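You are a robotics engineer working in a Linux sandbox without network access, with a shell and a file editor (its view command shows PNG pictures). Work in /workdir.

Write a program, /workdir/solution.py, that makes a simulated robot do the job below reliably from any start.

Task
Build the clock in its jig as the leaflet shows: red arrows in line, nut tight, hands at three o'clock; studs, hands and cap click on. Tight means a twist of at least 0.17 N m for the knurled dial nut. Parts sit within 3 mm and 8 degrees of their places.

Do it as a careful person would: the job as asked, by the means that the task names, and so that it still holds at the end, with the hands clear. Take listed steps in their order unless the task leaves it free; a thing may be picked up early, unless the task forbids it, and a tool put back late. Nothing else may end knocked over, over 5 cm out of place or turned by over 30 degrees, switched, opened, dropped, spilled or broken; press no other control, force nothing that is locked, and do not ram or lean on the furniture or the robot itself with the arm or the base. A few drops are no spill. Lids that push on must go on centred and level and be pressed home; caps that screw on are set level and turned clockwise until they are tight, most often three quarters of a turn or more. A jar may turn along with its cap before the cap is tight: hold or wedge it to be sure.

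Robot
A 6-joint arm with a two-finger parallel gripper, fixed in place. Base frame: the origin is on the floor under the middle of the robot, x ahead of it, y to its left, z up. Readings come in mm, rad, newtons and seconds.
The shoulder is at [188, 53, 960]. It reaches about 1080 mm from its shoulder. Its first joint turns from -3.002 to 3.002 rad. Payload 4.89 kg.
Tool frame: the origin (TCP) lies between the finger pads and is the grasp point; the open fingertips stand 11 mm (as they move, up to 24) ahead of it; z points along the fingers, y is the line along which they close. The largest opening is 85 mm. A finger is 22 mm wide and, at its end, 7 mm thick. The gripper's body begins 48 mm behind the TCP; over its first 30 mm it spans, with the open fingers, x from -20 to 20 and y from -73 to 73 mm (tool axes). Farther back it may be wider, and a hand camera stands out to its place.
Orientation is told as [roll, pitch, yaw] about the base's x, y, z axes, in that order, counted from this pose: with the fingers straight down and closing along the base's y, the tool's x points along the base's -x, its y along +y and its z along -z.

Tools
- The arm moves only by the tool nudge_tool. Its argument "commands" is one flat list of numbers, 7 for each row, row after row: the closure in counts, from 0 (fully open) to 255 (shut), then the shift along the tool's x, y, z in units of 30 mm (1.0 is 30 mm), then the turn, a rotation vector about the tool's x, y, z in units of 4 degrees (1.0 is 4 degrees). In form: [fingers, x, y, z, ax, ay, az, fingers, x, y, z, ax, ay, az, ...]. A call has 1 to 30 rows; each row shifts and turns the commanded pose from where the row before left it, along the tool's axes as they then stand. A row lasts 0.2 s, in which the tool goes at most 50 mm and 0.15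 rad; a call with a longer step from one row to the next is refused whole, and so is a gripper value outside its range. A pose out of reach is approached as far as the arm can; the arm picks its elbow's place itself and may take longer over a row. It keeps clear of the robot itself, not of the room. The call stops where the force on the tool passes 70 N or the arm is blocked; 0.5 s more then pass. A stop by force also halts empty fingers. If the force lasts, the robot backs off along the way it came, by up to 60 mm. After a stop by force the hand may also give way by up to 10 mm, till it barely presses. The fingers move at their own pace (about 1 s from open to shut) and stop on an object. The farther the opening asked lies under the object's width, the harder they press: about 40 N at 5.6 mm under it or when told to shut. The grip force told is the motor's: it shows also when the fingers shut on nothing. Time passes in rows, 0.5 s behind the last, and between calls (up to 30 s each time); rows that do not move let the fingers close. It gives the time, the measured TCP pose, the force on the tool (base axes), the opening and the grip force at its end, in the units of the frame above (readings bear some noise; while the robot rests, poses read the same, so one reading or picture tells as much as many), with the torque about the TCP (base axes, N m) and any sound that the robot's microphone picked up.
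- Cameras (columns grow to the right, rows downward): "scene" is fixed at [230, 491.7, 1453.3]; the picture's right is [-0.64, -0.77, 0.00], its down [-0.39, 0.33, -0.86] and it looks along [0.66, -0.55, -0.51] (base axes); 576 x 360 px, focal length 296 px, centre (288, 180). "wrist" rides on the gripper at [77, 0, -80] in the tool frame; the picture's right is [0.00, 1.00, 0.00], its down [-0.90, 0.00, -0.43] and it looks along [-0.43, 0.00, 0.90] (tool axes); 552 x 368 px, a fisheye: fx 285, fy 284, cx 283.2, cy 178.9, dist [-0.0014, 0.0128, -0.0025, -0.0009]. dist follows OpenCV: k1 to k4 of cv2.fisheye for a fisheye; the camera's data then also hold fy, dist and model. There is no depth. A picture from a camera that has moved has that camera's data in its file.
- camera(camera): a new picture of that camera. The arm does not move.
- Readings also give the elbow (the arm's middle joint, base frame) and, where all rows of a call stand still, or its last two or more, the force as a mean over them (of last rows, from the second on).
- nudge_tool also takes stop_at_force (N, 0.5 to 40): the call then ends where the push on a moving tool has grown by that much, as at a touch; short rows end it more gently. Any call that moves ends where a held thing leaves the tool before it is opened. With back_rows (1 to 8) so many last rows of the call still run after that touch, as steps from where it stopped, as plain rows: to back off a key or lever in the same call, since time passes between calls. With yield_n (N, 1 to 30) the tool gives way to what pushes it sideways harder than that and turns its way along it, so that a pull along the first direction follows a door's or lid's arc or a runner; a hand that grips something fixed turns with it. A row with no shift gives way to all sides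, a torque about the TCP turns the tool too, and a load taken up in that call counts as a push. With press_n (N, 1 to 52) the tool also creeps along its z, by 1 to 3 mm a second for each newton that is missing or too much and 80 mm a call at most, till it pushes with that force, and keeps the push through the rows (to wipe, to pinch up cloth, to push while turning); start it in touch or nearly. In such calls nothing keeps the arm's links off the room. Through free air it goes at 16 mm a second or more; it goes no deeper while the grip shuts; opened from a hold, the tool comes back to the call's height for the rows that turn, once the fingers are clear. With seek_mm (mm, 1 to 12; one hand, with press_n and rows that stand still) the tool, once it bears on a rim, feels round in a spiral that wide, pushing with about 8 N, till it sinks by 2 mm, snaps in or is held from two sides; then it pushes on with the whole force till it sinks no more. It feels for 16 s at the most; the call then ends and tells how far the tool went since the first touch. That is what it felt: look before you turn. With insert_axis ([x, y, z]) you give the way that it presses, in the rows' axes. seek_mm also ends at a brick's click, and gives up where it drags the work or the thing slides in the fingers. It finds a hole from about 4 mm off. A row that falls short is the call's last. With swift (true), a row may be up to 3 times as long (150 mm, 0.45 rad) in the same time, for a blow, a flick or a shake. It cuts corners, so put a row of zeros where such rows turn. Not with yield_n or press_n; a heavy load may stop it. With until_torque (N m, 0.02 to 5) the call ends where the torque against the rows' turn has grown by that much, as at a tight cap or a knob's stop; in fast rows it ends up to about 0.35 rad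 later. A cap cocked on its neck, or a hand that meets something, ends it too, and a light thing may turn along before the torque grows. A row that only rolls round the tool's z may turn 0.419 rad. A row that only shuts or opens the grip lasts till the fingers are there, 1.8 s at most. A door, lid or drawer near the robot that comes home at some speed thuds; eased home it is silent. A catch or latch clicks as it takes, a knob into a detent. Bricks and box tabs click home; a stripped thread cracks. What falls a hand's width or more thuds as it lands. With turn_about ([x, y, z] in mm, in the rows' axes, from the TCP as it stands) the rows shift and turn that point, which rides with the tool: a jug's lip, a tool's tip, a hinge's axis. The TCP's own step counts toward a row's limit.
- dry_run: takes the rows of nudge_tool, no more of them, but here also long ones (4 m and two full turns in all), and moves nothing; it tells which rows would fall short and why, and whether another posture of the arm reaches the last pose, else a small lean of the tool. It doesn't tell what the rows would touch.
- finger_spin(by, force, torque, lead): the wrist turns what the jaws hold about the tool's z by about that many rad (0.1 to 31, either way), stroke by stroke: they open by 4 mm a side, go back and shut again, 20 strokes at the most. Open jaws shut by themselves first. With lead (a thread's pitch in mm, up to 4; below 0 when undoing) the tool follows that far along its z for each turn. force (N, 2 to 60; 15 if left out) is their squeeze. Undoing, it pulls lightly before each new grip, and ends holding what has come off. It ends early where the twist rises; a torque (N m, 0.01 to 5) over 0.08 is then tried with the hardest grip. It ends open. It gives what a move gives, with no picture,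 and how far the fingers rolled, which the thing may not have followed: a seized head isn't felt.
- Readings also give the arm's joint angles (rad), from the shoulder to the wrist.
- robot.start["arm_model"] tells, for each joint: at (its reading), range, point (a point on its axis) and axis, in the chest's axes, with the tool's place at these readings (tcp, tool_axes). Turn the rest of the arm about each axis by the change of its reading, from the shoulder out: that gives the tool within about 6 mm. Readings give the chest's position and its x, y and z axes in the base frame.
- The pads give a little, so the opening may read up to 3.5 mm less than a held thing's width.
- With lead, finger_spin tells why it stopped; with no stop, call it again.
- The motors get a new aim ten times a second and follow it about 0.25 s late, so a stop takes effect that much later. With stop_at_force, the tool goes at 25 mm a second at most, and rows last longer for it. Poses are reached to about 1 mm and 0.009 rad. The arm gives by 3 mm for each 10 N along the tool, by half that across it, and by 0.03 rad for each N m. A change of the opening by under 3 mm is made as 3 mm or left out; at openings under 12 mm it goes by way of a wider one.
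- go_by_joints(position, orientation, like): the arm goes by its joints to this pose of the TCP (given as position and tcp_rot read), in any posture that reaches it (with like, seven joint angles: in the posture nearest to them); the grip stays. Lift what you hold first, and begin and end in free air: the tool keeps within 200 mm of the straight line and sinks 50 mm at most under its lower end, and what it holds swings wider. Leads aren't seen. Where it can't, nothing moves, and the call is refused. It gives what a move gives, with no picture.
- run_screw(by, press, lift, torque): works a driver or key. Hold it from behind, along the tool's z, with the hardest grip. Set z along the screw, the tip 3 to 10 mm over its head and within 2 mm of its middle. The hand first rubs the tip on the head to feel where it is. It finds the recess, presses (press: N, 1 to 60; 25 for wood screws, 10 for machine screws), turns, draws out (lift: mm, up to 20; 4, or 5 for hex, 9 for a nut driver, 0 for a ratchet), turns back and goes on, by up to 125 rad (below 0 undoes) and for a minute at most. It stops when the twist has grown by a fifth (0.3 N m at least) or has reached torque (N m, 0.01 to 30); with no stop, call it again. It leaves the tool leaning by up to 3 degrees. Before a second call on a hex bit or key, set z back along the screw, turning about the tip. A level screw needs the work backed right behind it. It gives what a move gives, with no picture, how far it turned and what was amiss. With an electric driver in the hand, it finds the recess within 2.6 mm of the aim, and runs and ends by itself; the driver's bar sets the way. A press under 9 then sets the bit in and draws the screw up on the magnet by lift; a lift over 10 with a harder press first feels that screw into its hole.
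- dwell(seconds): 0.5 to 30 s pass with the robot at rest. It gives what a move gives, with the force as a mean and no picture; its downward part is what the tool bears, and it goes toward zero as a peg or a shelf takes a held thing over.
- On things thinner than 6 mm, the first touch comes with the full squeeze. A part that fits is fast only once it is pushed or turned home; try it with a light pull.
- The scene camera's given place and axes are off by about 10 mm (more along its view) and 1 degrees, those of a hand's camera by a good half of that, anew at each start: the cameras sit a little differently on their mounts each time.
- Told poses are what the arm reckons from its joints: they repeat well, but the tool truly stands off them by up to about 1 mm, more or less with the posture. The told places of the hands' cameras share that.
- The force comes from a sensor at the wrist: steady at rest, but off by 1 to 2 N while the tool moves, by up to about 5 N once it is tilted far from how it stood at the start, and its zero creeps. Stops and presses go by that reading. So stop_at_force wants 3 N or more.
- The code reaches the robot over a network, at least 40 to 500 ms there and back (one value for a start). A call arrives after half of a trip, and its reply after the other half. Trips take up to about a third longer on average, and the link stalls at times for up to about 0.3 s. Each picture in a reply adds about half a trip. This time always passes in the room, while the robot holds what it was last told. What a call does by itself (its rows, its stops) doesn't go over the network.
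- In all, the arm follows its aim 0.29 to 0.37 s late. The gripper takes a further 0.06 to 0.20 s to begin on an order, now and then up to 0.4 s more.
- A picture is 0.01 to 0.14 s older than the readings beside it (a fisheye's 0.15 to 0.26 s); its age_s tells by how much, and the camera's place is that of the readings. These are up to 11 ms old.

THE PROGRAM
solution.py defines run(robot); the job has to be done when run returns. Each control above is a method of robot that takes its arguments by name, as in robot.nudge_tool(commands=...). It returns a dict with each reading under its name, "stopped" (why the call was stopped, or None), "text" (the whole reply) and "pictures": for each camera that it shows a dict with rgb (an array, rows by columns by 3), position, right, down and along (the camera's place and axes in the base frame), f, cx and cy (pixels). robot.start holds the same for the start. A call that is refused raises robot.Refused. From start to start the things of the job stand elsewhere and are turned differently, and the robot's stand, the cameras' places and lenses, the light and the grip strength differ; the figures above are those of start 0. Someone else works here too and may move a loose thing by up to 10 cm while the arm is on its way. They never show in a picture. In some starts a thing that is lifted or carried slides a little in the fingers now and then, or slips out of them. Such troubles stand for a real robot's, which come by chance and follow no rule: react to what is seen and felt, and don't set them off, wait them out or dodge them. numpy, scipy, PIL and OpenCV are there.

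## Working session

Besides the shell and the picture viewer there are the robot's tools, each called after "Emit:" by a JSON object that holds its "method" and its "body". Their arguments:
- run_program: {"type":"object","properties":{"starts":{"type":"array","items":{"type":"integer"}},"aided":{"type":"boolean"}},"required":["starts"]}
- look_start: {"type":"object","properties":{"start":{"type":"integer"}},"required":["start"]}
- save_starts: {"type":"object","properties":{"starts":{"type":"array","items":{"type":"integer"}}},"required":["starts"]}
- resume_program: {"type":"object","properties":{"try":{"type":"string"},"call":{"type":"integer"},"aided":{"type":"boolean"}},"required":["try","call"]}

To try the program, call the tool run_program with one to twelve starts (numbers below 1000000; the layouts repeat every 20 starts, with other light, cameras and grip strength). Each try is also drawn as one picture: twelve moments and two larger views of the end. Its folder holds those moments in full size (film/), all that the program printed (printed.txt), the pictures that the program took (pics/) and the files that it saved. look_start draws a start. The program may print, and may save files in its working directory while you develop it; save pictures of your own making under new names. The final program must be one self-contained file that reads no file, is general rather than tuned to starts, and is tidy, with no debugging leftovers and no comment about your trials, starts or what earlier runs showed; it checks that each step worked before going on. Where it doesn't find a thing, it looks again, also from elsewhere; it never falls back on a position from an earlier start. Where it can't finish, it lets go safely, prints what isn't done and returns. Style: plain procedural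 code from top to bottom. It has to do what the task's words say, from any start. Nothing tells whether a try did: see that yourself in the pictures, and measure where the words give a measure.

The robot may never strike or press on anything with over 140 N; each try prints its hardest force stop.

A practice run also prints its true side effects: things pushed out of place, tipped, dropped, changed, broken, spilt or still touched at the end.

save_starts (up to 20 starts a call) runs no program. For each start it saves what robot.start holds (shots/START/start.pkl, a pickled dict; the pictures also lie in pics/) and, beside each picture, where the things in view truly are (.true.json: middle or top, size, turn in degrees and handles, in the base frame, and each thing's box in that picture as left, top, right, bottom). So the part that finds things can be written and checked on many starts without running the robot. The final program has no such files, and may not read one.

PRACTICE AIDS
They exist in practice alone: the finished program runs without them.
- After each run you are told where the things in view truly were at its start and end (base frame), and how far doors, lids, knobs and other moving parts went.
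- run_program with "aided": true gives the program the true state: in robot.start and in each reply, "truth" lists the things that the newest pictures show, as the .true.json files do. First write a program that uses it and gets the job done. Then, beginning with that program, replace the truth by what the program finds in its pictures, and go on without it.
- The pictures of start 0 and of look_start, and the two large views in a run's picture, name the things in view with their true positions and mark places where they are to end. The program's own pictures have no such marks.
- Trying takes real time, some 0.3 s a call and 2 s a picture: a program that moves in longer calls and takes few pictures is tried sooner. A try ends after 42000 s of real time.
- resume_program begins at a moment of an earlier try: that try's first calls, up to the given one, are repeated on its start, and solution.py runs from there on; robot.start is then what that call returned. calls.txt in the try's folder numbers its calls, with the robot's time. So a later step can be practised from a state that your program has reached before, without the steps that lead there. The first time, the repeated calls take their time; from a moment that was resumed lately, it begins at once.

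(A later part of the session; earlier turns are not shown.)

View /workdir/v/scene0.png

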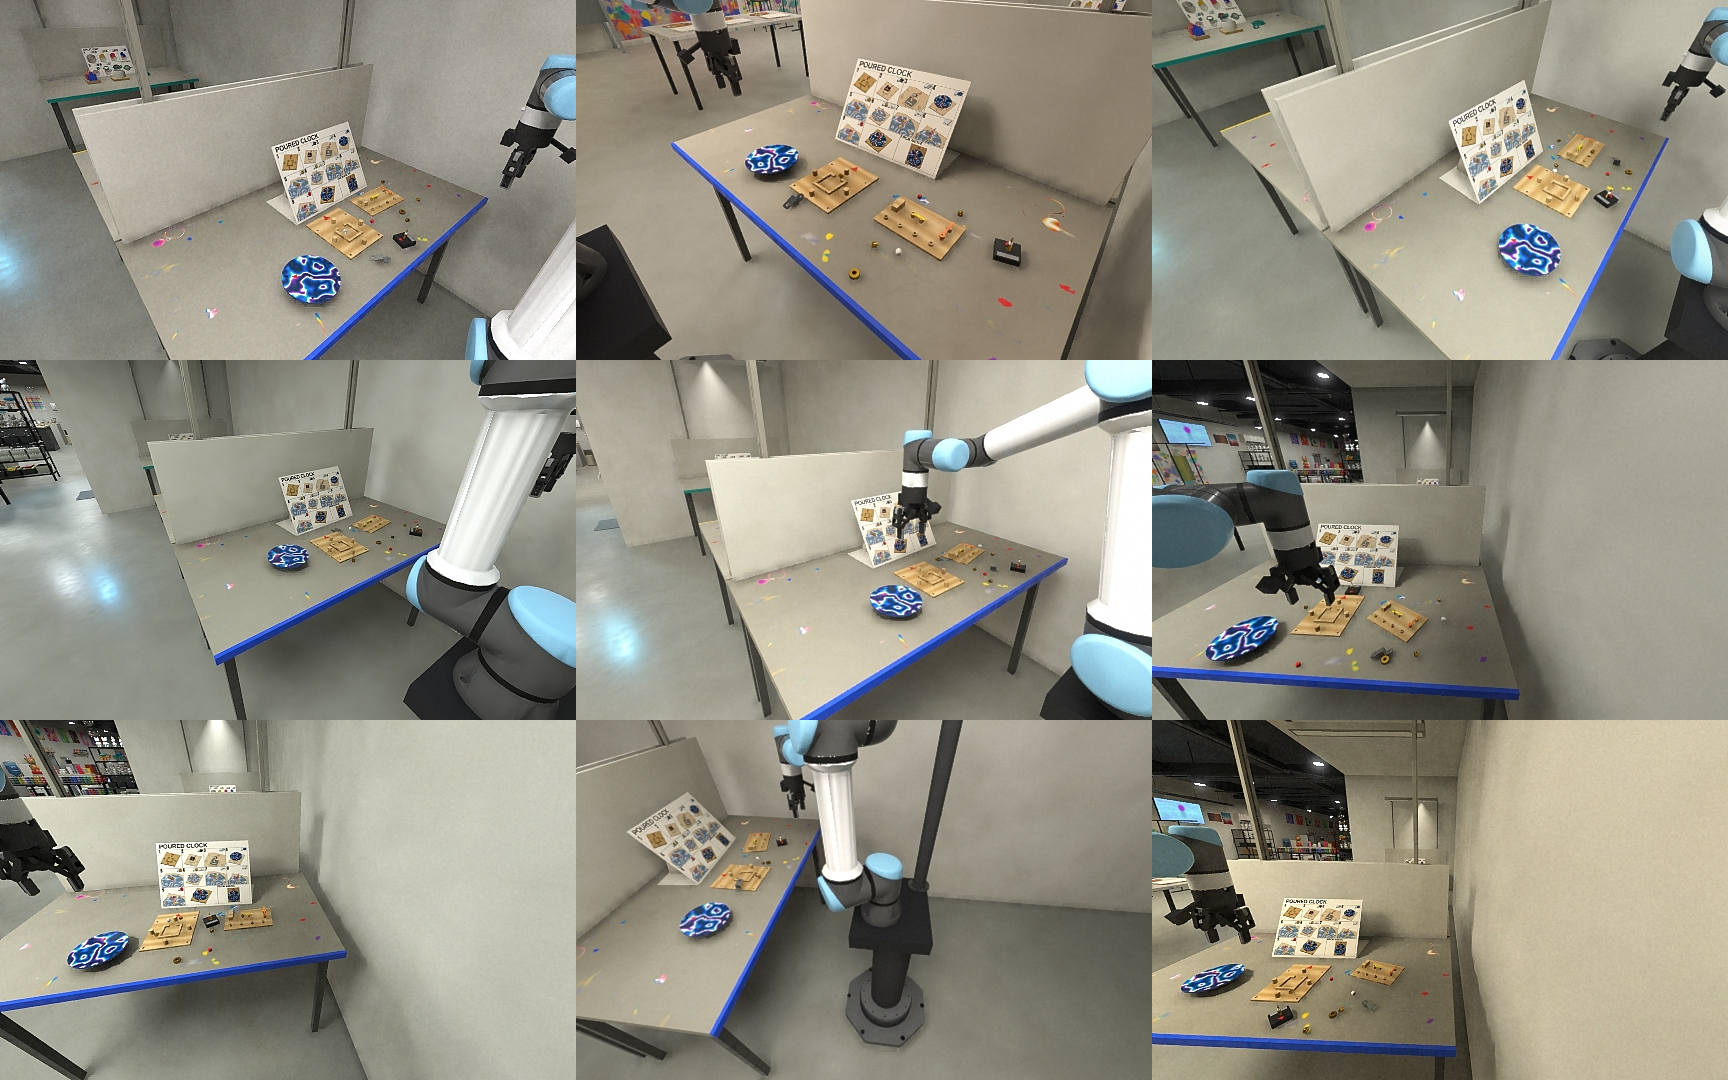

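View /workdir/v/wrist0.png

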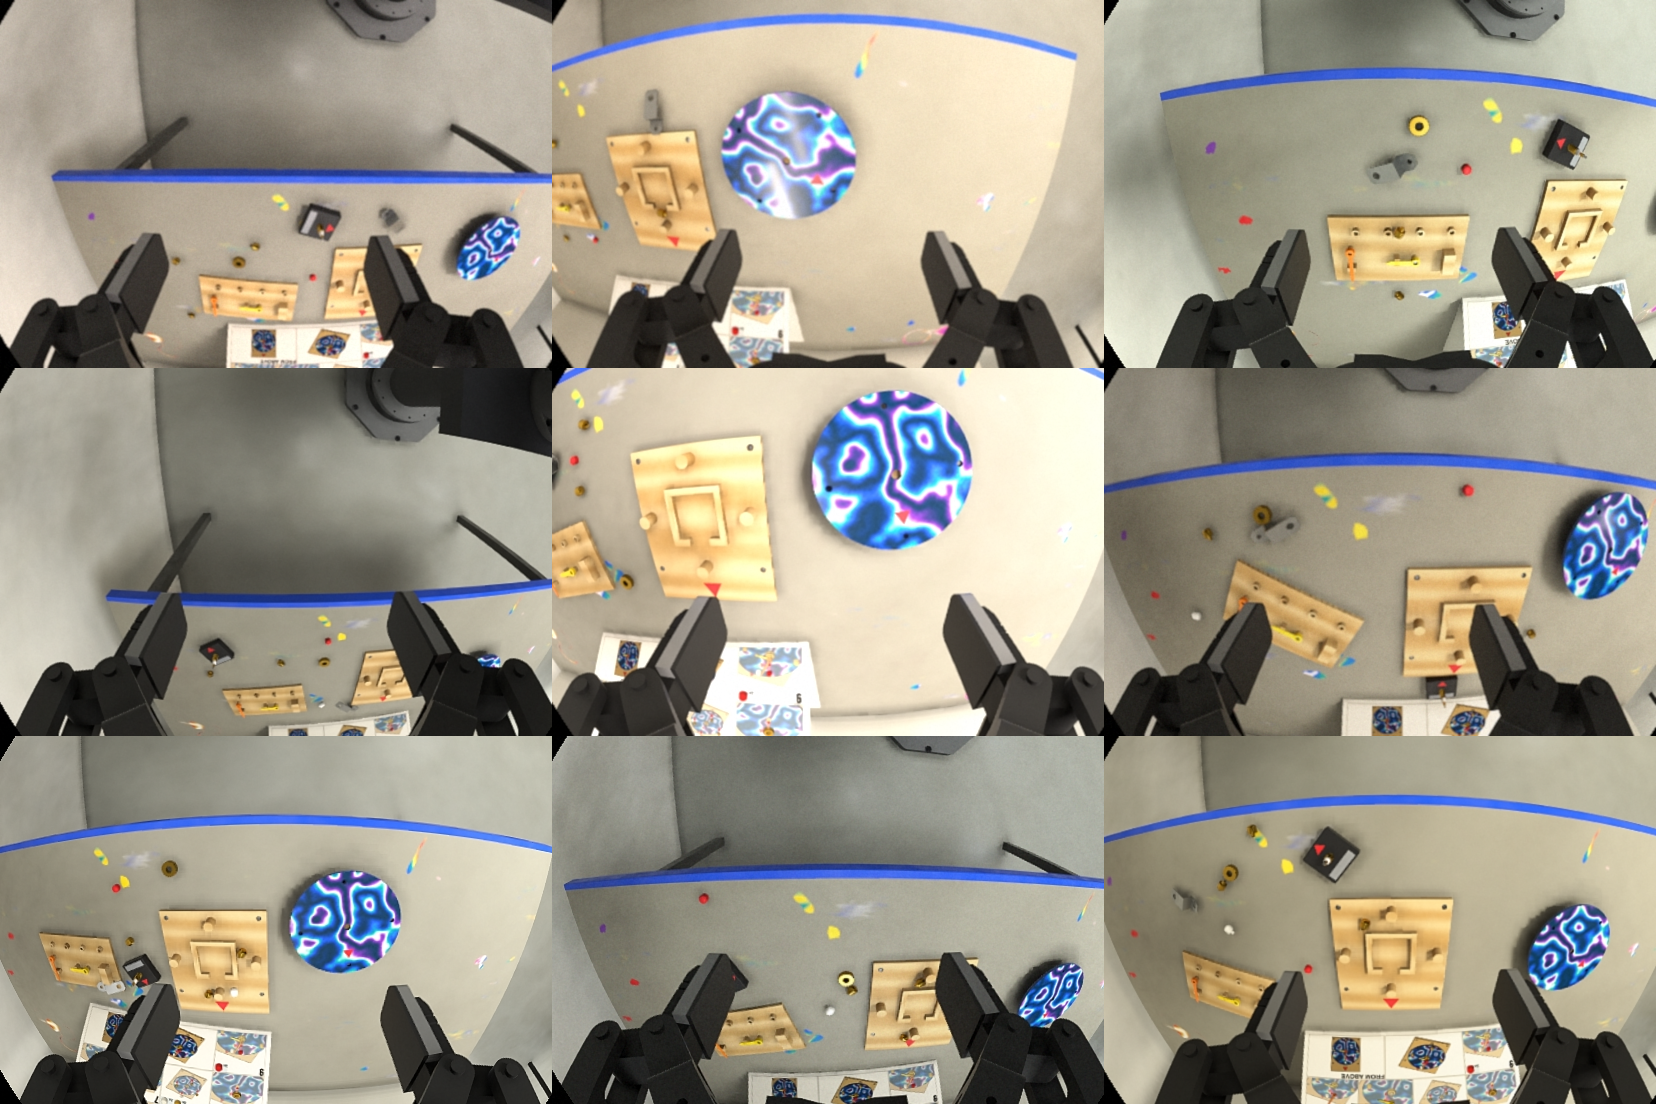

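```bash
cd /workdir; cat > solution.py <<'EOF'
import numpy as np, os, json
from scipy.spatial.transform import Rotation as Rot
R0=np.diag([-1.,1,-1])
def Rof(rot): return Rot.from_euler('xyz',rot).as_matrix()@R0
S={}
def upd(r):
    S['r']=r; S['p']=np.array(r['position'],float); S['R']=Rof(r['tcp_rot']); return r
def move(robot,p,R,g=0,step=45,ang=0.14,**kw):
    p0,Ra=S['p'],S['R']
    rv=Rot.from_matrix(Ra.T@R).as_rotvec()
    n=int(max(1,np.ceil(np.linalg.norm(p-p0)/step),np.ceil(np.linalg.norm(rv)/ang)))
    rows=[];Rc=Ra
    for i in range(n):
        d=Rc.T@(np.array(p)-p0)/n
        rows+= [g,*(d/30),*(np.degrees(rv/n)/4)]
        Rc=Rc@Rot.from_rotvec(rv/n).as_matrix()
    return upd(robot.nudge_tool(commands=[float(x) for x in rows],**kw))
def run(robot):
    print(os.getcwd(), os.listdir('.'), os.path.exists('/workdir/shots'))
    upd(robot.start)
    print(robot.start.keys()); print(json.dumps(robot.start.get('truth')))
    # leaflet at 848,-54,873 yaw -100
    c=np.array([848,-54,873.]); yaw=np.radians(-10)
    f=np.array([np.cos(yaw),np.sin(yaw),0]); l=np.array([-np.sin(yaw),np.cos(yaw),0])
    R=Rof([0,-np.radians(30),yaw])
    for dist,dl,dz in [(330,0,0),(200,-130,50),(200,-45,50),(200,45,50),(200,130,50),(200,130,-40),(200,45,-40),(200,-45,-40),(200,-130,-40)]:
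        al=R@np.array([-0.43,0,0.9])
        tgt=c+l*dl+np.array([0,0,dz])+f*dz*0.55
        cam=tgt-al*dist
        p=cam-R@np.array([77,0,-80])
        r=move(robot,p,R)
        print(r['text'], list(r['pictures']))
        r=robot.camera(camera='wrist')
    print(r.keys(), r['text'])
EOF
```

```text
(no output)
```

Emit:
{"method": "run_program", "body": {"starts": [10], "aided": true}}

```text
start 10: the program ran to its end; ended at 15 s after 18 calls; force stops 0; side effects: none; picture: runs/002_start10/film.png
truly, at the start (base frame, mm): clock movement middle [474.0, -530.0, 768.0], turned -70.0 degrees; clock hanger middle [639.0, -280.0, 745.0], turned -37.0 degrees; poured dial middle [481.0, 37.0, 771.0], turned -34.0 degrees; knurled dial nut middle [429.0, -182.0, 744.0], turned 78.0 degrees; twelve stud middle [424.0, -325.0, 747.0], turned -114.0 degrees; hour stud middle [648.0, -558.0, 747.0], turned 123.0 degrees; hour stud middle [709.0, -396.0, 747.0], turned -50.0 degrees; hour stud middle [414.0, -379.0, 747.0], turned 147.0 degrees; short hour hand middle [610.0, -418.0, 759.0], turned -87.0 degrees; long minute hand middle [622.0, -494.0, 759.0], turned -87.0 degrees; centre cap middle [506.0, -356.0, 745.0], turned -109.0 degrees; dial rest middle [481.0, 37.0, 754.0], turned -59.0 degrees; clock leaflet middle [848.0, -54.0, 873.0], turned -100.0 degrees
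truly, at the end (base frame, mm): clock movement middle [474.0, -530.0, 768.0], turned -70.0 degrees; clock hanger middle [639.0, -280.0, 745.0], turned -37.0 degrees; poured dial middle [481.0, 37.0, 771.0], turned -34.0 degrees; knurled dial nut middle [429.0, -182.0, 744.0], turned 78.0 degrees; hour stud middle [709.0, -396.0, 747.0], turned -50.0 degrees; clock leaflet middle [848.0, -54.0, 873.0], turned -100.0 degrees; clock parts board middle [600.0, -425.0, 753.0], turned -87.0 degrees
, 0.0]
grip_width: 85.2
finger_force: 0.0
joint angles: [-0.182, 0.478, 0.0, 1.546, 2.543, 1.573, -0.005]
elbow: [253.9, -28.0, 1336.9]
joints allow a turn about the tool's z of: [2.967, -2.967]
chest position: [0.0, 0.1, 960.1]
chest axes: [[1.0, 0.0001, 0.0], [-0.0001, 1.0, 0.0], [0.0, 0.0, 1.0]] []
time: 7.8
position: [840.4, 78.9, 1004.8]
tcp_rot: [0.004, -0.527, -0.178]
ft_force: [-1.5, 0.5, -1.2]
torque: [-0.07, -0.26, -0.01]
grip_width: 85.2
finger_force: 0.0
joint angles: [-0.052, 0.522, 0.0, 1.482, 2.527, 1.63, 0.108]
elbow: [271.9, -4.1, 1328.1]
joints allow a turn about the tool's z of: [2.967, -3.142]
chest position: [0.0, 0.1, 960.1]
chest axes: [[1.0, 0.0001, 0.0], [-0.0001, 1.0, 0.0], [0.0, 0.0, 1.0]] []
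time: 9.4
position: [791.5, 86.8, 915.0]
tcp_rot: [0.002, -0.522, -0.176]
ft_force: [-0.8, 1.1, -1.7]
torque: [-0.14, -0.18, -0.06]
grip_width: 85.2
finger_force: 0.0
joint angles: [-0.044, 0.538, 0.0, 1.721, 2.779, 1.635, 0.115]
elbow: [278.1, -1.9, 1325.1]
joints allow a turn about the tool's z of: [2.793, -3.142]
chest position: [0.0, 0.1, 960.1]
chest axes: [[1.0, 0.0, 0.0], [0.0, 1.0, 0.0], [0.0, 0.0, 1.0]] []
time: 11.6
position: [777.8, 5.7, 915.6]
tcp_rot: [-0.001, -0.52, -0.167]
ft_force: [-0.8, 1.3, -1.7]
torque: [-0.16, -0.18, -0.08]
grip_width: 85.2
finger_force: 0.0
joint angles: [-0.182, 0.496, 0.0, 1.792, 2.81, 1.564, -0.014]
elbow: [260.0, -29.9, 1334.0]
joints allow a turn about the tool's z of: [2.967, -2.967]
chest position: [0.0, 0.1, 960.1]
chest axes: [[1.0, 0.0, 0.0], [0.0, 1.0, 0.0], [0.0, 0.0, 1.0]] []
time: 13.2
position: [761.1, -84.5, 914.9]
tcp_rot: [0.0, -0.52, -0.176]
ft_force: [-0.8, 0.9, -1.4]
torque: [-0.11, -0.15, -0.06]
grip_width: 85.2
finger_force: 0.1
joint angles: [-0.339, 0.471, 0.0, 1.836, 2.822, 1.491, -0.141]
elbow: [243.8, -58.1, 1339.1]
joints allow a turn about the tool's z of: [3.142, -2.793]
chest position: [0.0, -0.0, 960.1]
chest axes: [[1.0, -0.0001, 0.0], [0.0001, 1.0, 0.0001], [0.0, -0.0001, 1.0]] []
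time: 14.5
position: [746.1, -168.5, 915.6]
tcp_rot: [0.003, -0.529, -0.178]
ft_force: [-0.6, 1.1, -0.7]
torque: [-0.14, -0.08, -0.06]
grip_width: 85.2
finger_force: 0.0
joint angles: [-0.487, 0.468, 0.0, 1.84, 2.815, 1.414, -0.269]
elbow: [233.0, -82.9, 1339.1]
joints allow a turn about the tool's z of: [3.316, -2.793]
chest position: [0.0, 0.1, 960.1]
chest axes: [[1.0, -0.0001, 0.0], [0.0001, 1.0, 0.0], [0.0, 0.0, 1.0]] []
dict_keys(['stopped', 'text', 'taken', 'truth', 'pictures']) taken
```

```bash
cd /workdir; ls -R runs/002_start10; head -c 3000 runs/002_start10/printed.txt; cat runs/002_start10/calls.txt | cut -c1-200| head
```

```text
runs/002_start10:
calls.txt
film
film.png
pics
printed.txt
solution.py

runs/002_start10/film:
00_0s.png
01_0s.png
02_5s.png
03_5s.png
04_5s.png
05_5s.png
06_12s.png
07_12s.png
08_12s.png
09_12s.png
10_15s.png
11_15s.png

runs/002_start10/pics:
000_scene.json
000_scene.png
000_wrist.json
000_wrist.png
002_wrist.json
002_wrist.png
004_wrist.json
004_wrist.png
006_wrist.json
006_wrist.png
009_wrist.json
009_wrist.png
011_wrist.json
011_wrist.png
013_wrist.json
013_wrist.png
016_wrist.json
016_wrist.png
018_wrist.json
018_wrist.png
020_wrist.json
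020_wrist.png
/workdir/runs/002_start10 ['.link', 'solution.py', 'printed.txt', 'pics'] True
dict_keys(['stopped', 'text', 'time', 'position', 'tcp_rot', 'ft_force', 'torque', 'grip_width', 'finger_force', 'joint angles', 'elbow', 'chest position', 'chest axes', 'truth', 'pictures', 'arm_model'])
[{"name": "clock movement", "centre": [474.0, -530.0, 768.0], "size": [56.0, 56.0, 57.0], "yaw": -70.0, "tilt": 0, "foot_top_z": [740.0, 797.0]}, {"name": "clock hanger", "centre": [639.0, -280.0, 745.0], "size": [24.0, 64.0, 19.0], "yaw": -37.0, "tilt": 22, "foot_top_z": [724.0, 766.0]}, {"name": "poured dial", "centre": [481.0, 37.0, 771.0], "size": [170.0, 170.0, 6.0], "yaw": -34.0, "tilt": 0, "foot_top_z": [768.0, 774.0]}, {"name": "knurled dial nut", "centre": [429.0, -182.0, 744.0], "size": [24.0, 24.0, 9.0], "yaw": 78.0, "tilt": 0, "foot_top_z": [740.0, 749.0]}, {"name": "twelve stud", "centre": [424.0, -325.0, 747.0], "size": [14.0, 14.0, 18.0], "yaw": -114.0, "tilt": 90, "foot_top_z": [740.0, 754.0]}, {"name": "hour stud", "centre": [648.0, -558.0, 747.0], "size": [14.0, 14.0, 18.0], "yaw": 123.0, "tilt": 90, "foot_top_z": [740.0, 754.0]}, {"name": "hour stud", "centre": [709.0, -396.0, 747.0], "size": [14.0, 14.0, 18.0], "yaw": -50.0, "tilt": 90, "foot_top_z": [740.0, 754.0]}, {"name": "hour stud", "centre": [414.0, -379.0, 747.0], "size": [14.0, 14.0, 18.0], "yaw": 147.0, "tilt": 90, "foot_top_z": [740.0, 754.0]}, {"name": "short hour hand", "centre": [610.0, -418.0, 759.0], "size": [50.0, 13.0, 7.0], "yaw": -87.0, "tilt": 0, "foot_top_z": [756.0, 763.0]}, {"name": "long minute hand", "centre": [622.0, -494.0, 759.0], "size": [13.0, 66.0, 7.0], "yaw": -87.0, "tilt": 0, "foot_top_z": [756.0, 763.0]}, {"name": "centre cap", "centre": [506.0, -356.0, 745.0], "size": [13.0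, 13.0, 11.0], "yaw": -109.0, "tilt": 0, "foot_top_z": [740.0, 751.0]}, {"name": "dial rest", "centre": [481.0, 37.0, 754.0], "size": [96.0, 96.0, 28.0], "yaw": -59.0, "tilt": 0, "foot_top_z": [740.0, 768.0]}, {"name": "clock leaflet", "centre": [848.0, -54.0, 873.0], "size": [420.0, 193.0, 265.0], "yaw": -100.0, "tilt": 0, "foot_top_z": [740.0, 1005.0]}]
time: 1.5
position: [685.2, -24.8, 1028.7]
tcp_rot: [-0.003, -0.524, -0.176]
ft_force: [-1.6, 0.3, -1.0]
torque: [-0.04, -0.25, 0.0]
grip_width: 85.2
finger_force: 0.0
joint angles: [-0.274, 0.141, 0.0, 1.943, 2.604, 1.525, -0.086]
elbow: [119.0, -8.8, 1381.2]
joints allow a turn about the tool's z of: [3.142, -2.967]
chest position: [0.1, 0.1, 960.1]
chest axes: [[1.0, 0.0, -0.0001], [0.0, 1.0, 0.0], [0.0001, 0.0, 1.0]] []
time: 3.5
position: [796.5, -177.0, 1004.5]
tcp_rot: [0.003, -0.525, -0.167]
ft_force: [-1.5, 1.2, -1.1]
torque: [-0.16, -0.23, -0.07]
grip_width: 85.2
finger_force: 0.1
joint angles: [-0.463, 0.45, 0.0, 1.588, 2.545, 1.422, -0.257]
elbow: [228.9, -76.0, 1342.0]
joints allow a turn about the tool's z of: [3.316, -2.793]
chest position: [0.0, -0.0, 960.1]
chest axes: [[1.0, -0.0001, 0.0], [0.0001, 1.0, 0.0001], [0.0, -0.0001 1.5 s nudge_tool
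2 1.6 s camera
3 3.5 s nudge_tool
4 3.6 s camera
5 4.9 s nudge_tool
6 5.1 s camera
7 6.3 s nudge_tool
8 6.4 s camera
9 7.8 s nudge_tool
10 8.0 s camera
```

View /workdir/runs/002_start10/film.png

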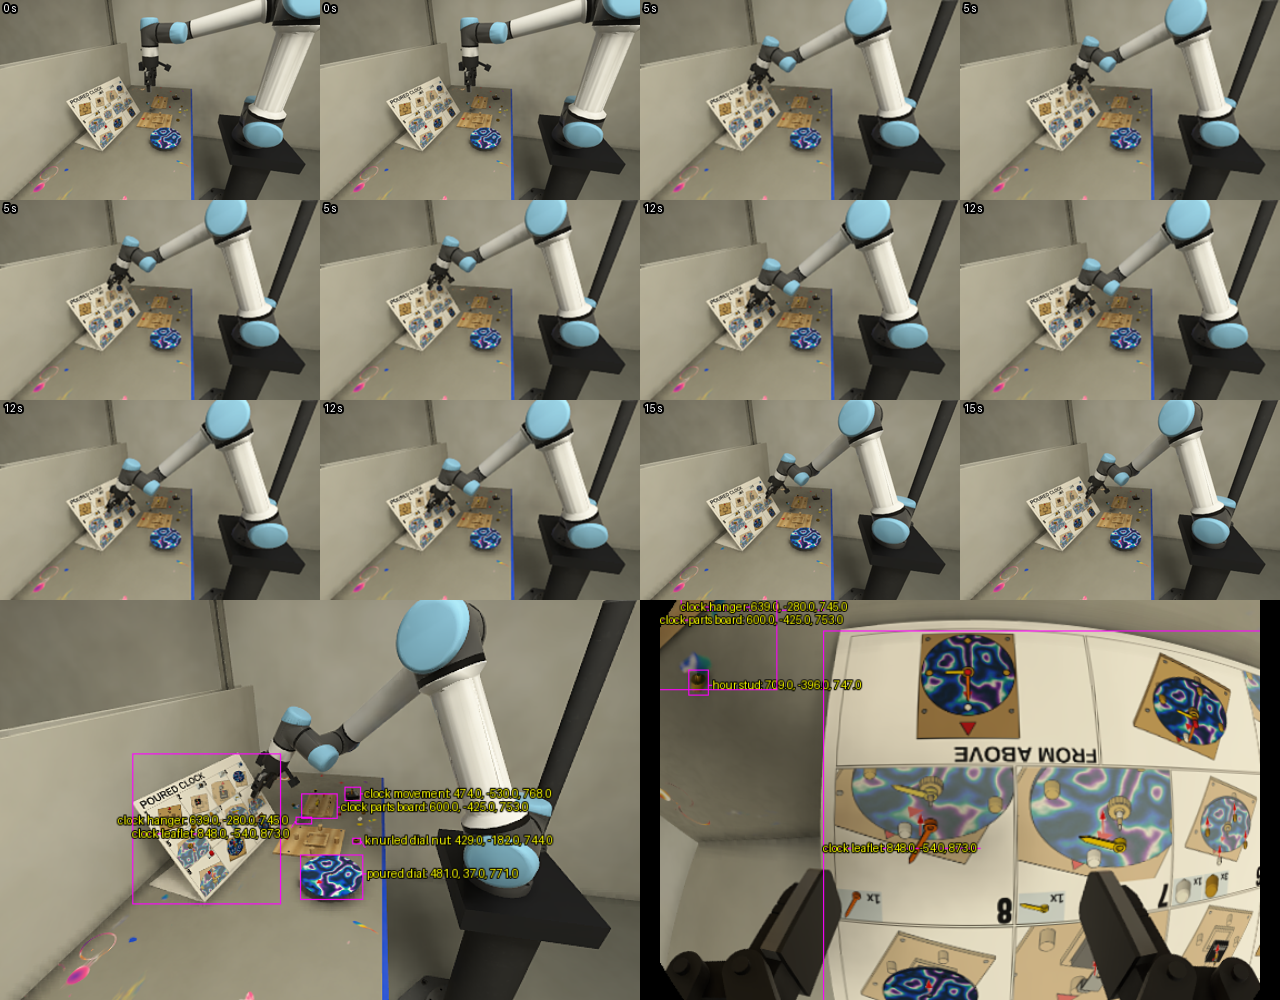

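```bash
cd /workdir; python -c "
import cv2,numpy as np,glob
fs=sorted(glob.glob('runs/002_start10/pics/*wrist.png'))[1:]
ims=[cv2.resize(cv2.imread(f)[::-1,::-1],None,fx=1.7,fy=1.7,interpolation=cv2.INTER_CUBIC) for f in fs]
cv2.imwrite('v/a.png',np.vstack([np.hstack([ims[4],ims[2]]),np.hstack([ims[3],ims[1]])]))
cv2.imwrite('v/b.png',np.vstack([np.hstack([ims[5],ims[7]]),np.hstack([ims[6],ims[0]])]))
"

```

```text
(no output)
```

View /workdir/v/a.png

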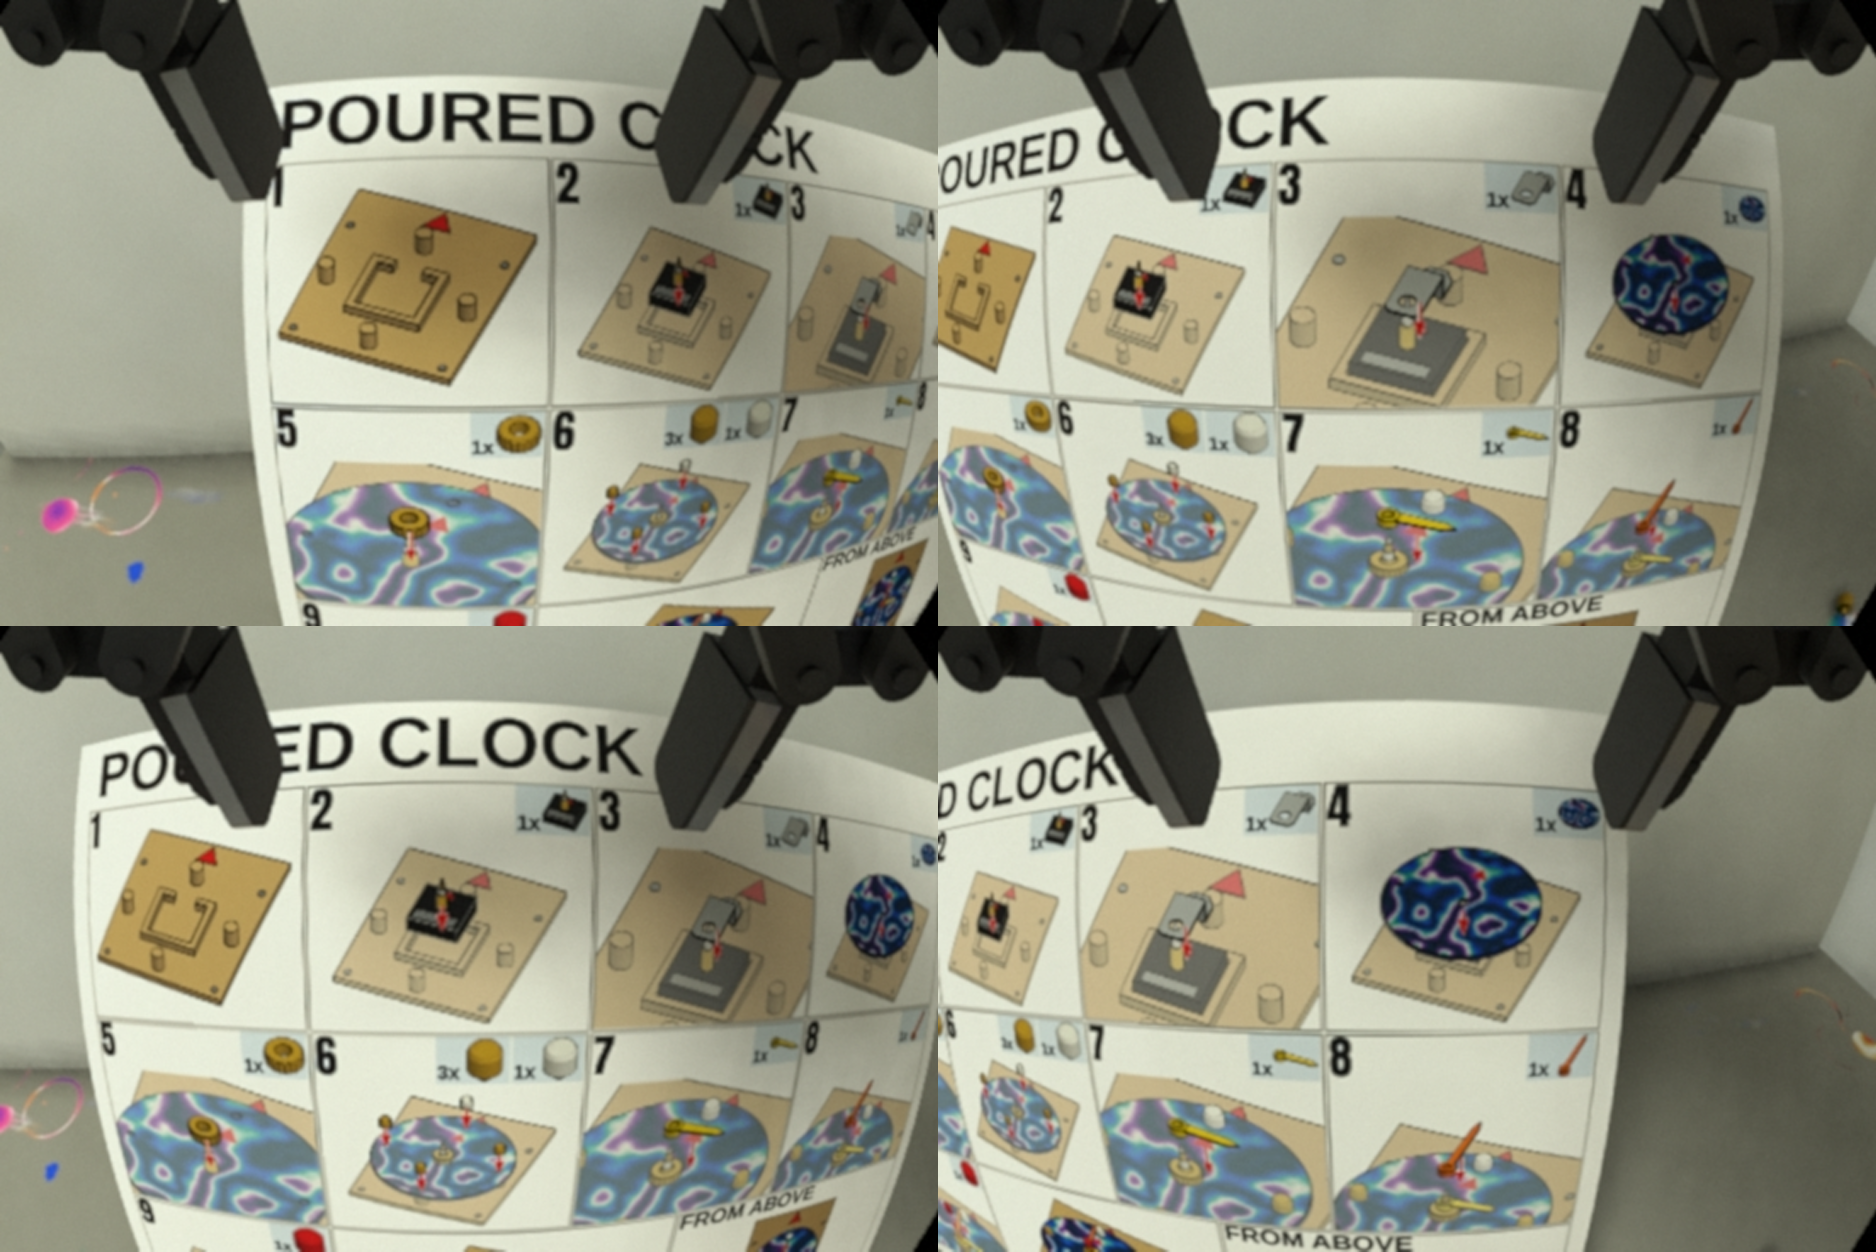

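View /workdir/v/b.png

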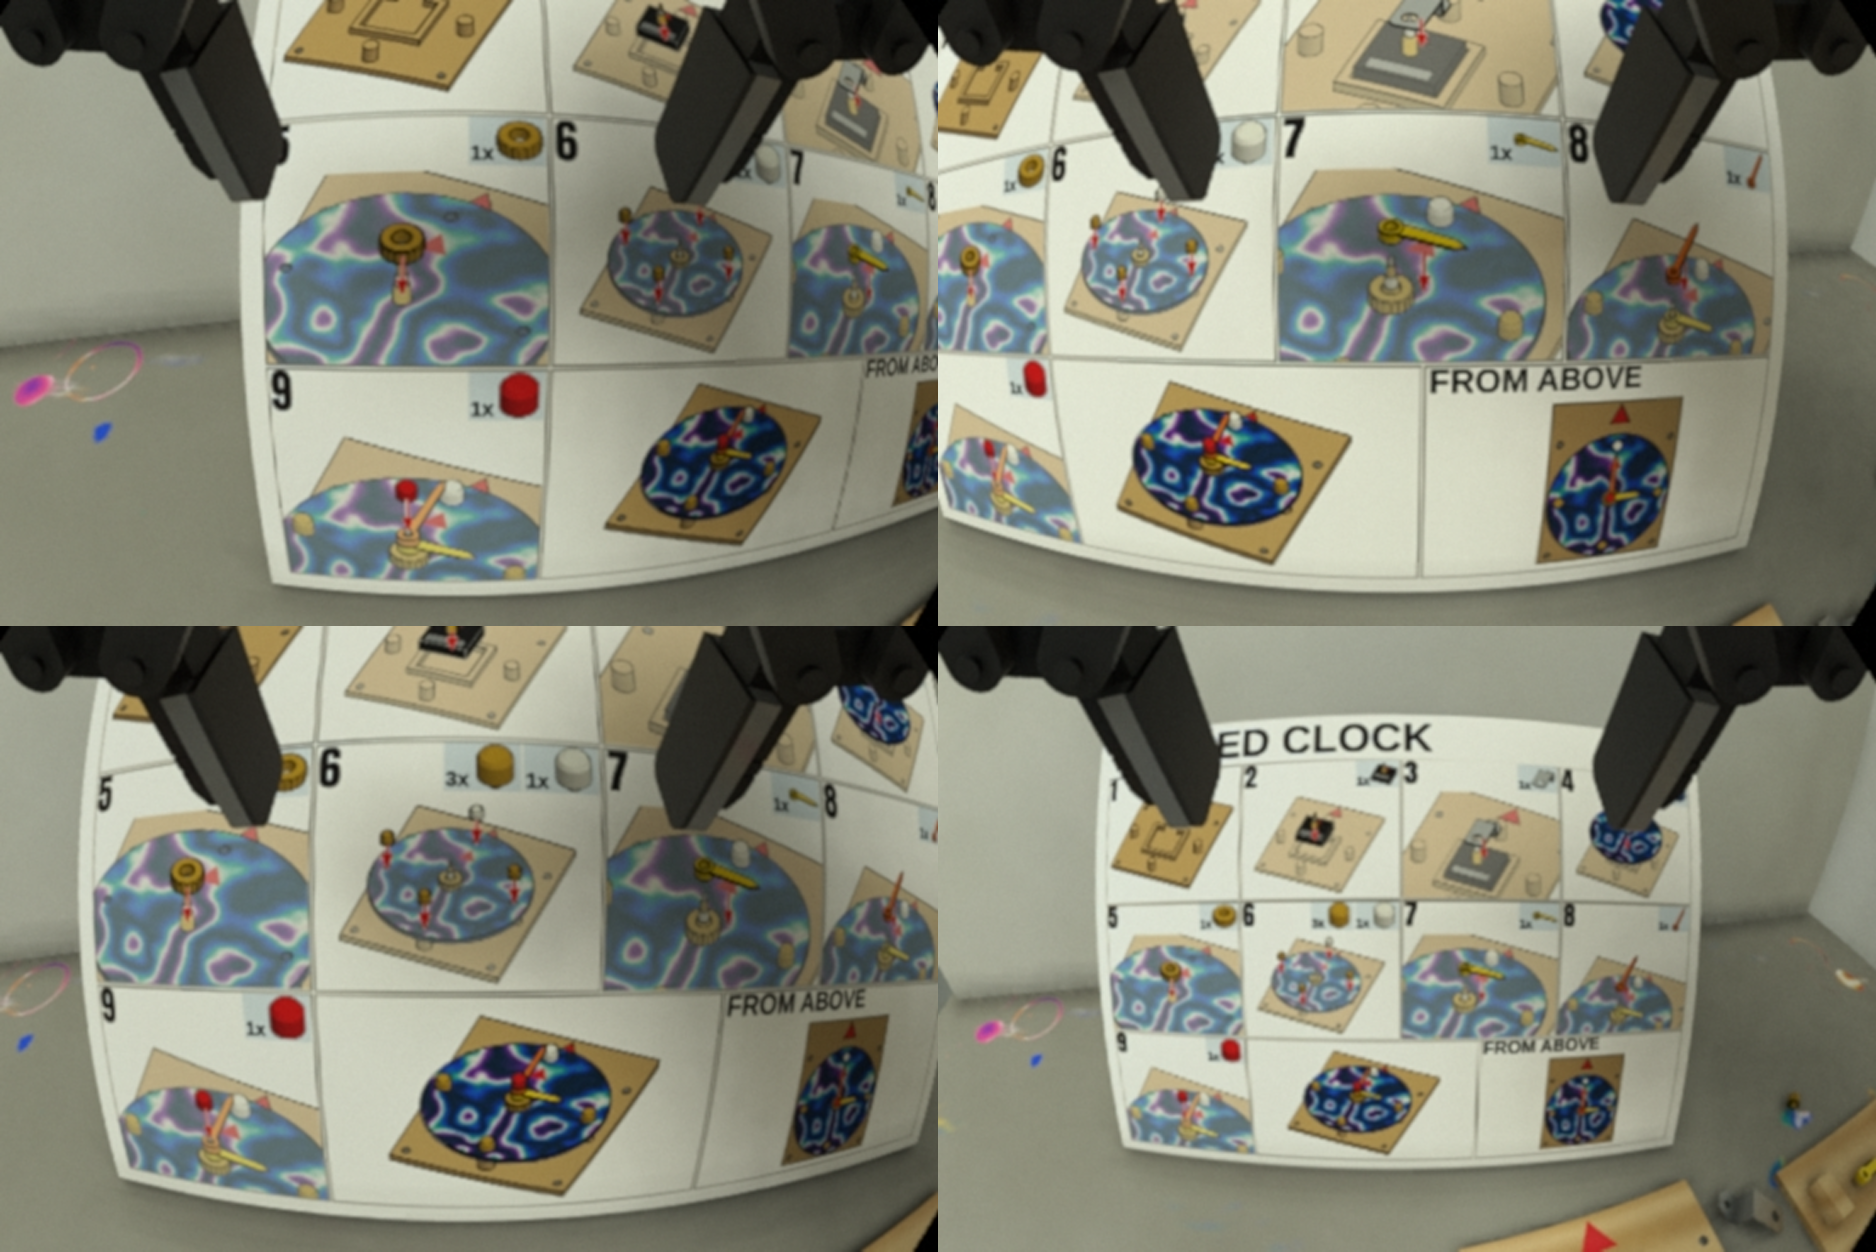

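```bash
cd /workdir; cat > dev.py <<'EOF'
import numpy as np, os, json, pickle
from scipy.spatial.transform import Rotation as Rot
R0=np.diag([-1.,1,-1])
def Rof(rot): return Rot.from_euler('xyz',rot).as_matrix()@R0
S={'g':0,'n':0}
def upd(r):
    S['r']=r; S['p']=np.array(r['position'],float); S['R']=Rof(r['tcp_rot']); return r
def move(robot,p,R,g=None,step=45,ang=0.14,**kw):
    if g is not None: S['g']=g
    p=np.array(p,float)
    p0,Ra=S['p'],S['R']
    rv=Rot.from_matrix(Ra.T@R).as_rotvec()
    n=int(max(1,np.ceil(np.linalg.norm(p-p0)/step),np.ceil(np.linalg.norm(rv)/ang)))
    rows=[];Rc=Ra
    for i in range(n):
        d=Rc.T@(np.array(p)-p0)/n
        rows+= [S['g'],*(d/30),*(np.degrees(rv/n)/4)]
        Rc=Rc@Rot.from_rotvec(rv/n).as_matrix()
    return upd(robot.nudge_tool(commands=[float(x) for x in rows],**kw))
def snap(robot,name,cam='wrist'):
    r=robot.camera(camera=cam)
    pic=r['pictures'][cam]
    pickle.dump(dict(pic=pic,truth=r.get('truth'),p=S['p'],R=S['R'],r={k:v for k,v in S['r'].items() if k not in('pictures',)}),open(f'{S["n"]:03d}_{name}.pkl','wb'))
    S['n']+=1
    return pic,r.get('truth')
def brief(r): 
    return ' '.join(f"{k}={r.get(k)}" for k in ('time','position','tcp_rot','ft_force','torque','grip_width','finger_force','stopped'))
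EOF
cat > solution.py <<'EOF'
import sys; sys.path.insert(0,'/workdir')
from dev import *
def run(robot):
    upd(robot.start)
    T={}
    for t in robot.start['truth']: T.setdefault(t['name'],[]).append(t)
    for x,y in [(520,-170),(520,-420),(450,30)]:
        move(robot,[x,y,900],Rof([0,0,0])); robot.dwell(seconds=0.5); pic,tr=snap(robot,'over')
        print([t['name'] for t in tr])
    print(tr)
    todo=[('jig',[610,-170,760],0,170),('board',[600,-425,755],0,150)]
    for n,k in [('clock movement','mov'),('clock hanger','hang'),('knurled dial nut','nut'),('twelve stud','tw'),('hour stud','stud'),('centre cap','cap'),('short hour hand','hh'),('long minute hand','mh'),('poured dial','dial')]:
        t=T[n][-1]; todo.append((k,t['centre'],t['yaw'],{'dial':150,'mov':140}.get(k,125)))
    for k,c,y,dist in todo:
        c=np.array(c,float)
        for yaw,pitch in [(0,20),(-70,-25),(0,-25),(70,-25)]:
            R=Rof([0,np.radians(pitch),np.radians(yaw)])
            al=R@np.array([-0.43,0,0.9]); dn=R@np.array([-0.9,0,-0.43])
            d=al-(0.25*dn if pitch<0 else 0); d/=np.linalg.norm(d)
            cam=c-d*(dist+(25 if pitch<0 else 0))
            p=cam-R@np.array([77,0,-80])
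            p[2]=max(p[2],785 if k not in('mov','dial') else 800)
            move(robot,[*S['p'][:2],860],S['R'])
            move(robot,[*p[:2],860],R)
            r=move(robot,p,R,stop_at_force=None) if 0 else move(robot,p,R,step=25)
            print(k,brief(r))
            snap(robot,k)
EOF
```

```text
(no output)
```

Emit:
{"method": "run_program", "body": {"starts": [10], "aided": true}}

```text
start 10: the program ran to its end; ended at 235 s after 185 calls; force stops 0; side effects: none; picture: runs/003_start10/film.png
truly, at the start (base frame, mm): clock movement middle [474.0, -530.0, 768.0], turned -70.0 degrees; clock hanger middle [639.0, -280.0, 745.0], turned -37.0 degrees; poured dial middle [481.0, 37.0, 771.0], turned -34.0 degrees; knurled dial nut middle [429.0, -182.0, 744.0], turned 78.0 degrees; twelve stud middle [424.0, -325.0, 747.0], turned -114.0 degrees; hour stud middle [648.0, -558.0, 747.0], turned 123.0 degrees; hour stud middle [709.0, -396.0, 747.0], turned -50.0 degrees; hour stud middle [414.0, -379.0, 747.0], turned 147.0 degrees; short hour hand middle [610.0, -418.0, 759.0], turned -87.0 degrees; long minute hand middle [622.0, -494.0, 759.0], turned -87.0 degrees; centre cap middle [506.0, -356.0, 745.0], turned -109.0 degrees; dial rest middle [481.0, 37.0, 754.0], turned -59.0 degrees; clock leaflet middle [848.0, -54.0, 873.0], turned -100.0 degrees
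truly, at the end (base frame, mm): clock hanger middle [639.0, -280.0, 745.0], turned -37.0 degrees; poured dial middle [481.0, 37.0, 771.0], turned -34.0 degrees; dial rest middle [481.0, 37.0, 754.0], turned -59.0 degrees; clock leaflet middle [848.0, -54.0, 873.0], turned -100.0 degrees
e
cap time=170.3 position=[520.8, -356.1, 825.7] tcp_rot=[-0.002, -0.442, -0.002] ft_force=[-0.9, 0.4, -0.7] torque=[-0.01, -0.12, -0.04] grip_width=85.2 finger_force=0.0 stopped=None
cap time=175.2 position=[510.5, -342.8, 825.6] tcp_rot=[-0.003, -0.44, 1.22] ft_force=[-0.6, 0.5, 0.0] torque=[-0.03, -0.09, -0.05] grip_width=85.2 finger_force=0.1 stopped=None
hh time=180.6 position=[643.1, -417.7, 784.6] tcp_rot=[-0.004, 0.344, -0.007] ft_force=[-0.1, -1.3, 0.4] torque=[0.19, -0.06, -0.08] grip_width=85.2 finger_force=0.2 stopped=None
hh time=185.8 position=[614.9, -431.5, 839.5] tcp_rot=[0.0, -0.433, -1.226] ft_force=[0.0, 0.4, -0.6] torque=[-0.06, -0.02, -0.03] grip_width=85.2 finger_force=0.0 stopped=None
hh time=190.5 position=[624.3, -418.2, 839.5] tcp_rot=[-0.009, -0.431, 0.005] ft_force=[-0.5, 0.7, -0.3] torque=[-0.06, -0.05, -0.05] grip_width=85.2 finger_force=0.1 stopped=None
hh time=195.2 position=[614.8, -404.7, 839.9] tcp_rot=[0.002, -0.431, 1.218] ft_force=[0.6, 0.5, -0.3] torque=[-0.03, 0.07, 0.02] grip_width=85.2 finger_force=0.1 stopped=None
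mh time=200.6 position=[654.2, -493.5, 784.8] tcp_rot=[0.002, 0.353, 0.004] ft_force=[0.3, -0.6, 0.9] torque=[0.11, -0.06, -0.06] grip_width=85.2 finger_force=0.0 stopped=None
mh time=205.9 position=[626.9, -508.1, 838.8] tcp_rot=[-0.002, -0.438, -1.222] ft_force=[0.3, -0.9, -1.3] torque=[0.07, 0.0, 0.0] grip_width=85.2 finger_force=0.0 stopped=None
mh time=210.6 position=[636.8, -494.7, 839.5] tcp_rot=[0.001, -0.436, -0.002] ft_force=[-0.9, 0.4, -0.6] torque=[-0.02, -0.13, -0.03] grip_width=85.2 finger_force=0.1 stopped=None
mh time=215.3 position=[627.2, -480.4, 839.9] tcp_rot=[-0.004, -0.433, 1.222] ft_force=[-1.2, 0.8, 0.4] torque=[-0.08, -0.15, -0.08] grip_width=85.2 finger_force=0.1 stopped=None
dial time=220.7 position=[512.0, 35.8, 819.0] tcp_rot=[0.002, 0.353, -0.002] ft_force=[0.3, -0.6, 0.6] torque=[0.12, -0.04, -0.05] grip_width=85.2 finger_force=0.1 stopped=None
dial time=225.8 position=[481.6, 37.4, 871.2] tcp_rot=[-0.005, -0.44, -1.224] ft_force=[0.6, -0.1, -0.9] torque=[-0.03, 0.06, -0.06] grip_width=85.2 finger_force=0.0 stopped=None
dial time=230.4 position=[479.6, 37.3, 871.5] tcp_rot=[-0.002, -0.436, 0.003] ft_force=[0.0, 0.9, -2.2] torque=[-0.07, -0.13, -0.08] grip_width=85.2 finger_force=0.0 stopped=None
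dial time=235.1 position=[481.0, 36.5, 872.5] tcp_rot=[-0.002, -0.429, 1.225] ft_force=[-1.2, 1.1, -1.2] torque=[-0.03, -0.19, -0.12] grip_width=85.2 finger_force=0.0 stopped=None
```

```bash
cd /workdir; head -4 runs/003_start10/printed.txt; cat > mont.py <<'EOF'
import cv2,numpy as np,glob,pickle,sys
def load(f): return pickle.load(open(f,'rb'))
def grid(ims,n):
    h=max(i.shape[0] for i in ims); w=max(i.shape[1] for i in ims)
    ims=[np.pad(i,((0,h-i.shape[0]),(0,w-i.shape[1]),(0,0))) for i in ims]
    while len(ims)%n: ims.append(np.zeros_like(ims[0]))
    return np.vstack([np.hstack(ims[i:i+n]) for i in range(0,len(ims),n)])
def save(fn,im): cv2.imwrite(fn,im[:,:,::-1])
EOF
python -c "
from mont import *
fs=sorted(glob.glob('runs/003_start10/*.pkl'))
print(load(fs[0])['pic'].keys())
ims=[load(f)['pic']['rgb'] for f in fs]
z=lambda im,s:cv2.resize(im,None,fx=s,fy=s,interpolation=cv2.INTER_CUBIC)
save('v/a.png',grid([z(i,1.6) for i in [ims[3],ims[5],ims[7],ims[9]]],2))
def crop(i,k):
    cy=179 if k%4==0 else 110
    return z(i[cy-70:cy+70,283-75:283+75],3)
save('v/b.png',grid([crop(ims[11+k],k) for k in range(4,24)],4))
"

```

```text
['clock movement', 'clock hanger', 'poured dial', 'knurled dial nut', 'twelve stud', 'hour stud', 'hour stud', 'short hour hand', 'long minute hand', 'centre cap', 'dial rest', 'clock parts board', 'clock leaflet']
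['clock movement', 'clock hanger', 'poured dial', 'knurled dial nut', 'twelve stud', 'hour stud', 'hour stud', 'short hour hand', 'long minute hand', 'centre cap', 'clock parts board']
['clock movement', 'clock hanger', 'poured dial', 'knurled dial nut', 'twelve stud', 'hour stud', 'hour stud', 'hour stud', 'short hour hand', 'long minute hand', 'centre cap', 'dial rest', 'clock leaflet']
[{'name': 'clock movement', 'centre': [474.0, -530.0, 768.0], 'size': [56.0, 56.0, 57.0], 'yaw': -70.0, 'tilt': 0, 'foot_top_z': [740.0, 797.0]}, {'name': 'clock hanger', 'centre': [639.0, -280.0, 745.0], 'size': [24.0, 64.0, 19.0], 'yaw': -37.0, 'tilt': 22, 'foot_top_z': [724.0, 766.0]}, {'name': 'poured dial', 'centre': [481.0, 37.0, 771.0], 'size': [170.0, 170.0, 6.0], 'yaw': -34.0, 'tilt': 0, 'foot_top_z': [768.0, 774.0]}, {'name': 'knurled dial nut', 'centre': [429.0, -182.0, 744.0], 'size': [24.0, 24.0, 9.0], 'yaw': 78.0, 'tilt': 0, 'foot_top_z': [740.0, 749.0]}, {'name': 'twelve stud', 'centre': [424.0, -325.0, 747.0], 'size': [14.0, 14.0, 18.0], 'yaw': -114.0, 'tilt': 90, 'foot_top_z': [740.0, 754.0]}, {'name': 'hour stud', 'centre': [648.0, -558.0, 747.0], 'size': [14.0, 14.0, 18.0], 'yaw': 123.0, 'tilt': 90, 'foot_top_z': [740.0, 754.0]}, {'name': 'hour stud', 'centre': [709.0, -396.0, 747.0], 'size': [14.0, 14.0, 18.0], 'yaw': -50.0, 'tilt': 90, 'foot_top_z': [740.0, 754.0]}, {'name': 'hour stud', 'centre': [414.0, -379.0, 747.0], 'size': [14.0, 14.0, 18.0], 'yaw': 147.0, 'tilt': 90, 'foot_top_z': [740.0, 754.0]}, {'name': 'short hour hand', 'centre': [610.0, -418.0, 759.0], 'size': [50.0, 13.0, 7.0], 'yaw': -87.0, 'tilt': 0, 'foot_top_z': [756.0, 763.0]}, {'name': 'long minute hand', 'centre': [622.0, -494.0, 759.0], 'size': [13.0, 66.0, 7.0], 'yaw': -87.0, 'tilt': 0, 'foot_top_z':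 [756.0, 763.0]}, {'name': 'centre cap', 'centre': [506.0, -356.0, 745.0], 'size': [13.0, 13.0, 11.0], 'yaw': -109.0, 'tilt': 0, 'foot_top_z': [740.0, 751.0]}, {'name': 'dial rest', 'centre': [481.0, 37.0, 754.0], 'size': [96.0, 96.0, 28.0], 'yaw': -59.0, 'tilt': 0, 'foot_top_z': [740.0, 768.0]}, {'name': 'clock leaflet', 'centre': [848.0, -54.0, 873.0], 'size': [420.0, 193.0, 265.0], 'yaw': -100.0, 'tilt': 0, 'foot_top_z': [740.0, 1005.0]}]
dict_keys(['position', 'right', 'down', 'along', 'f', 'cx', 'cy', 'fy', 'dist', 'model', 'age_s', 'rgb'])
```

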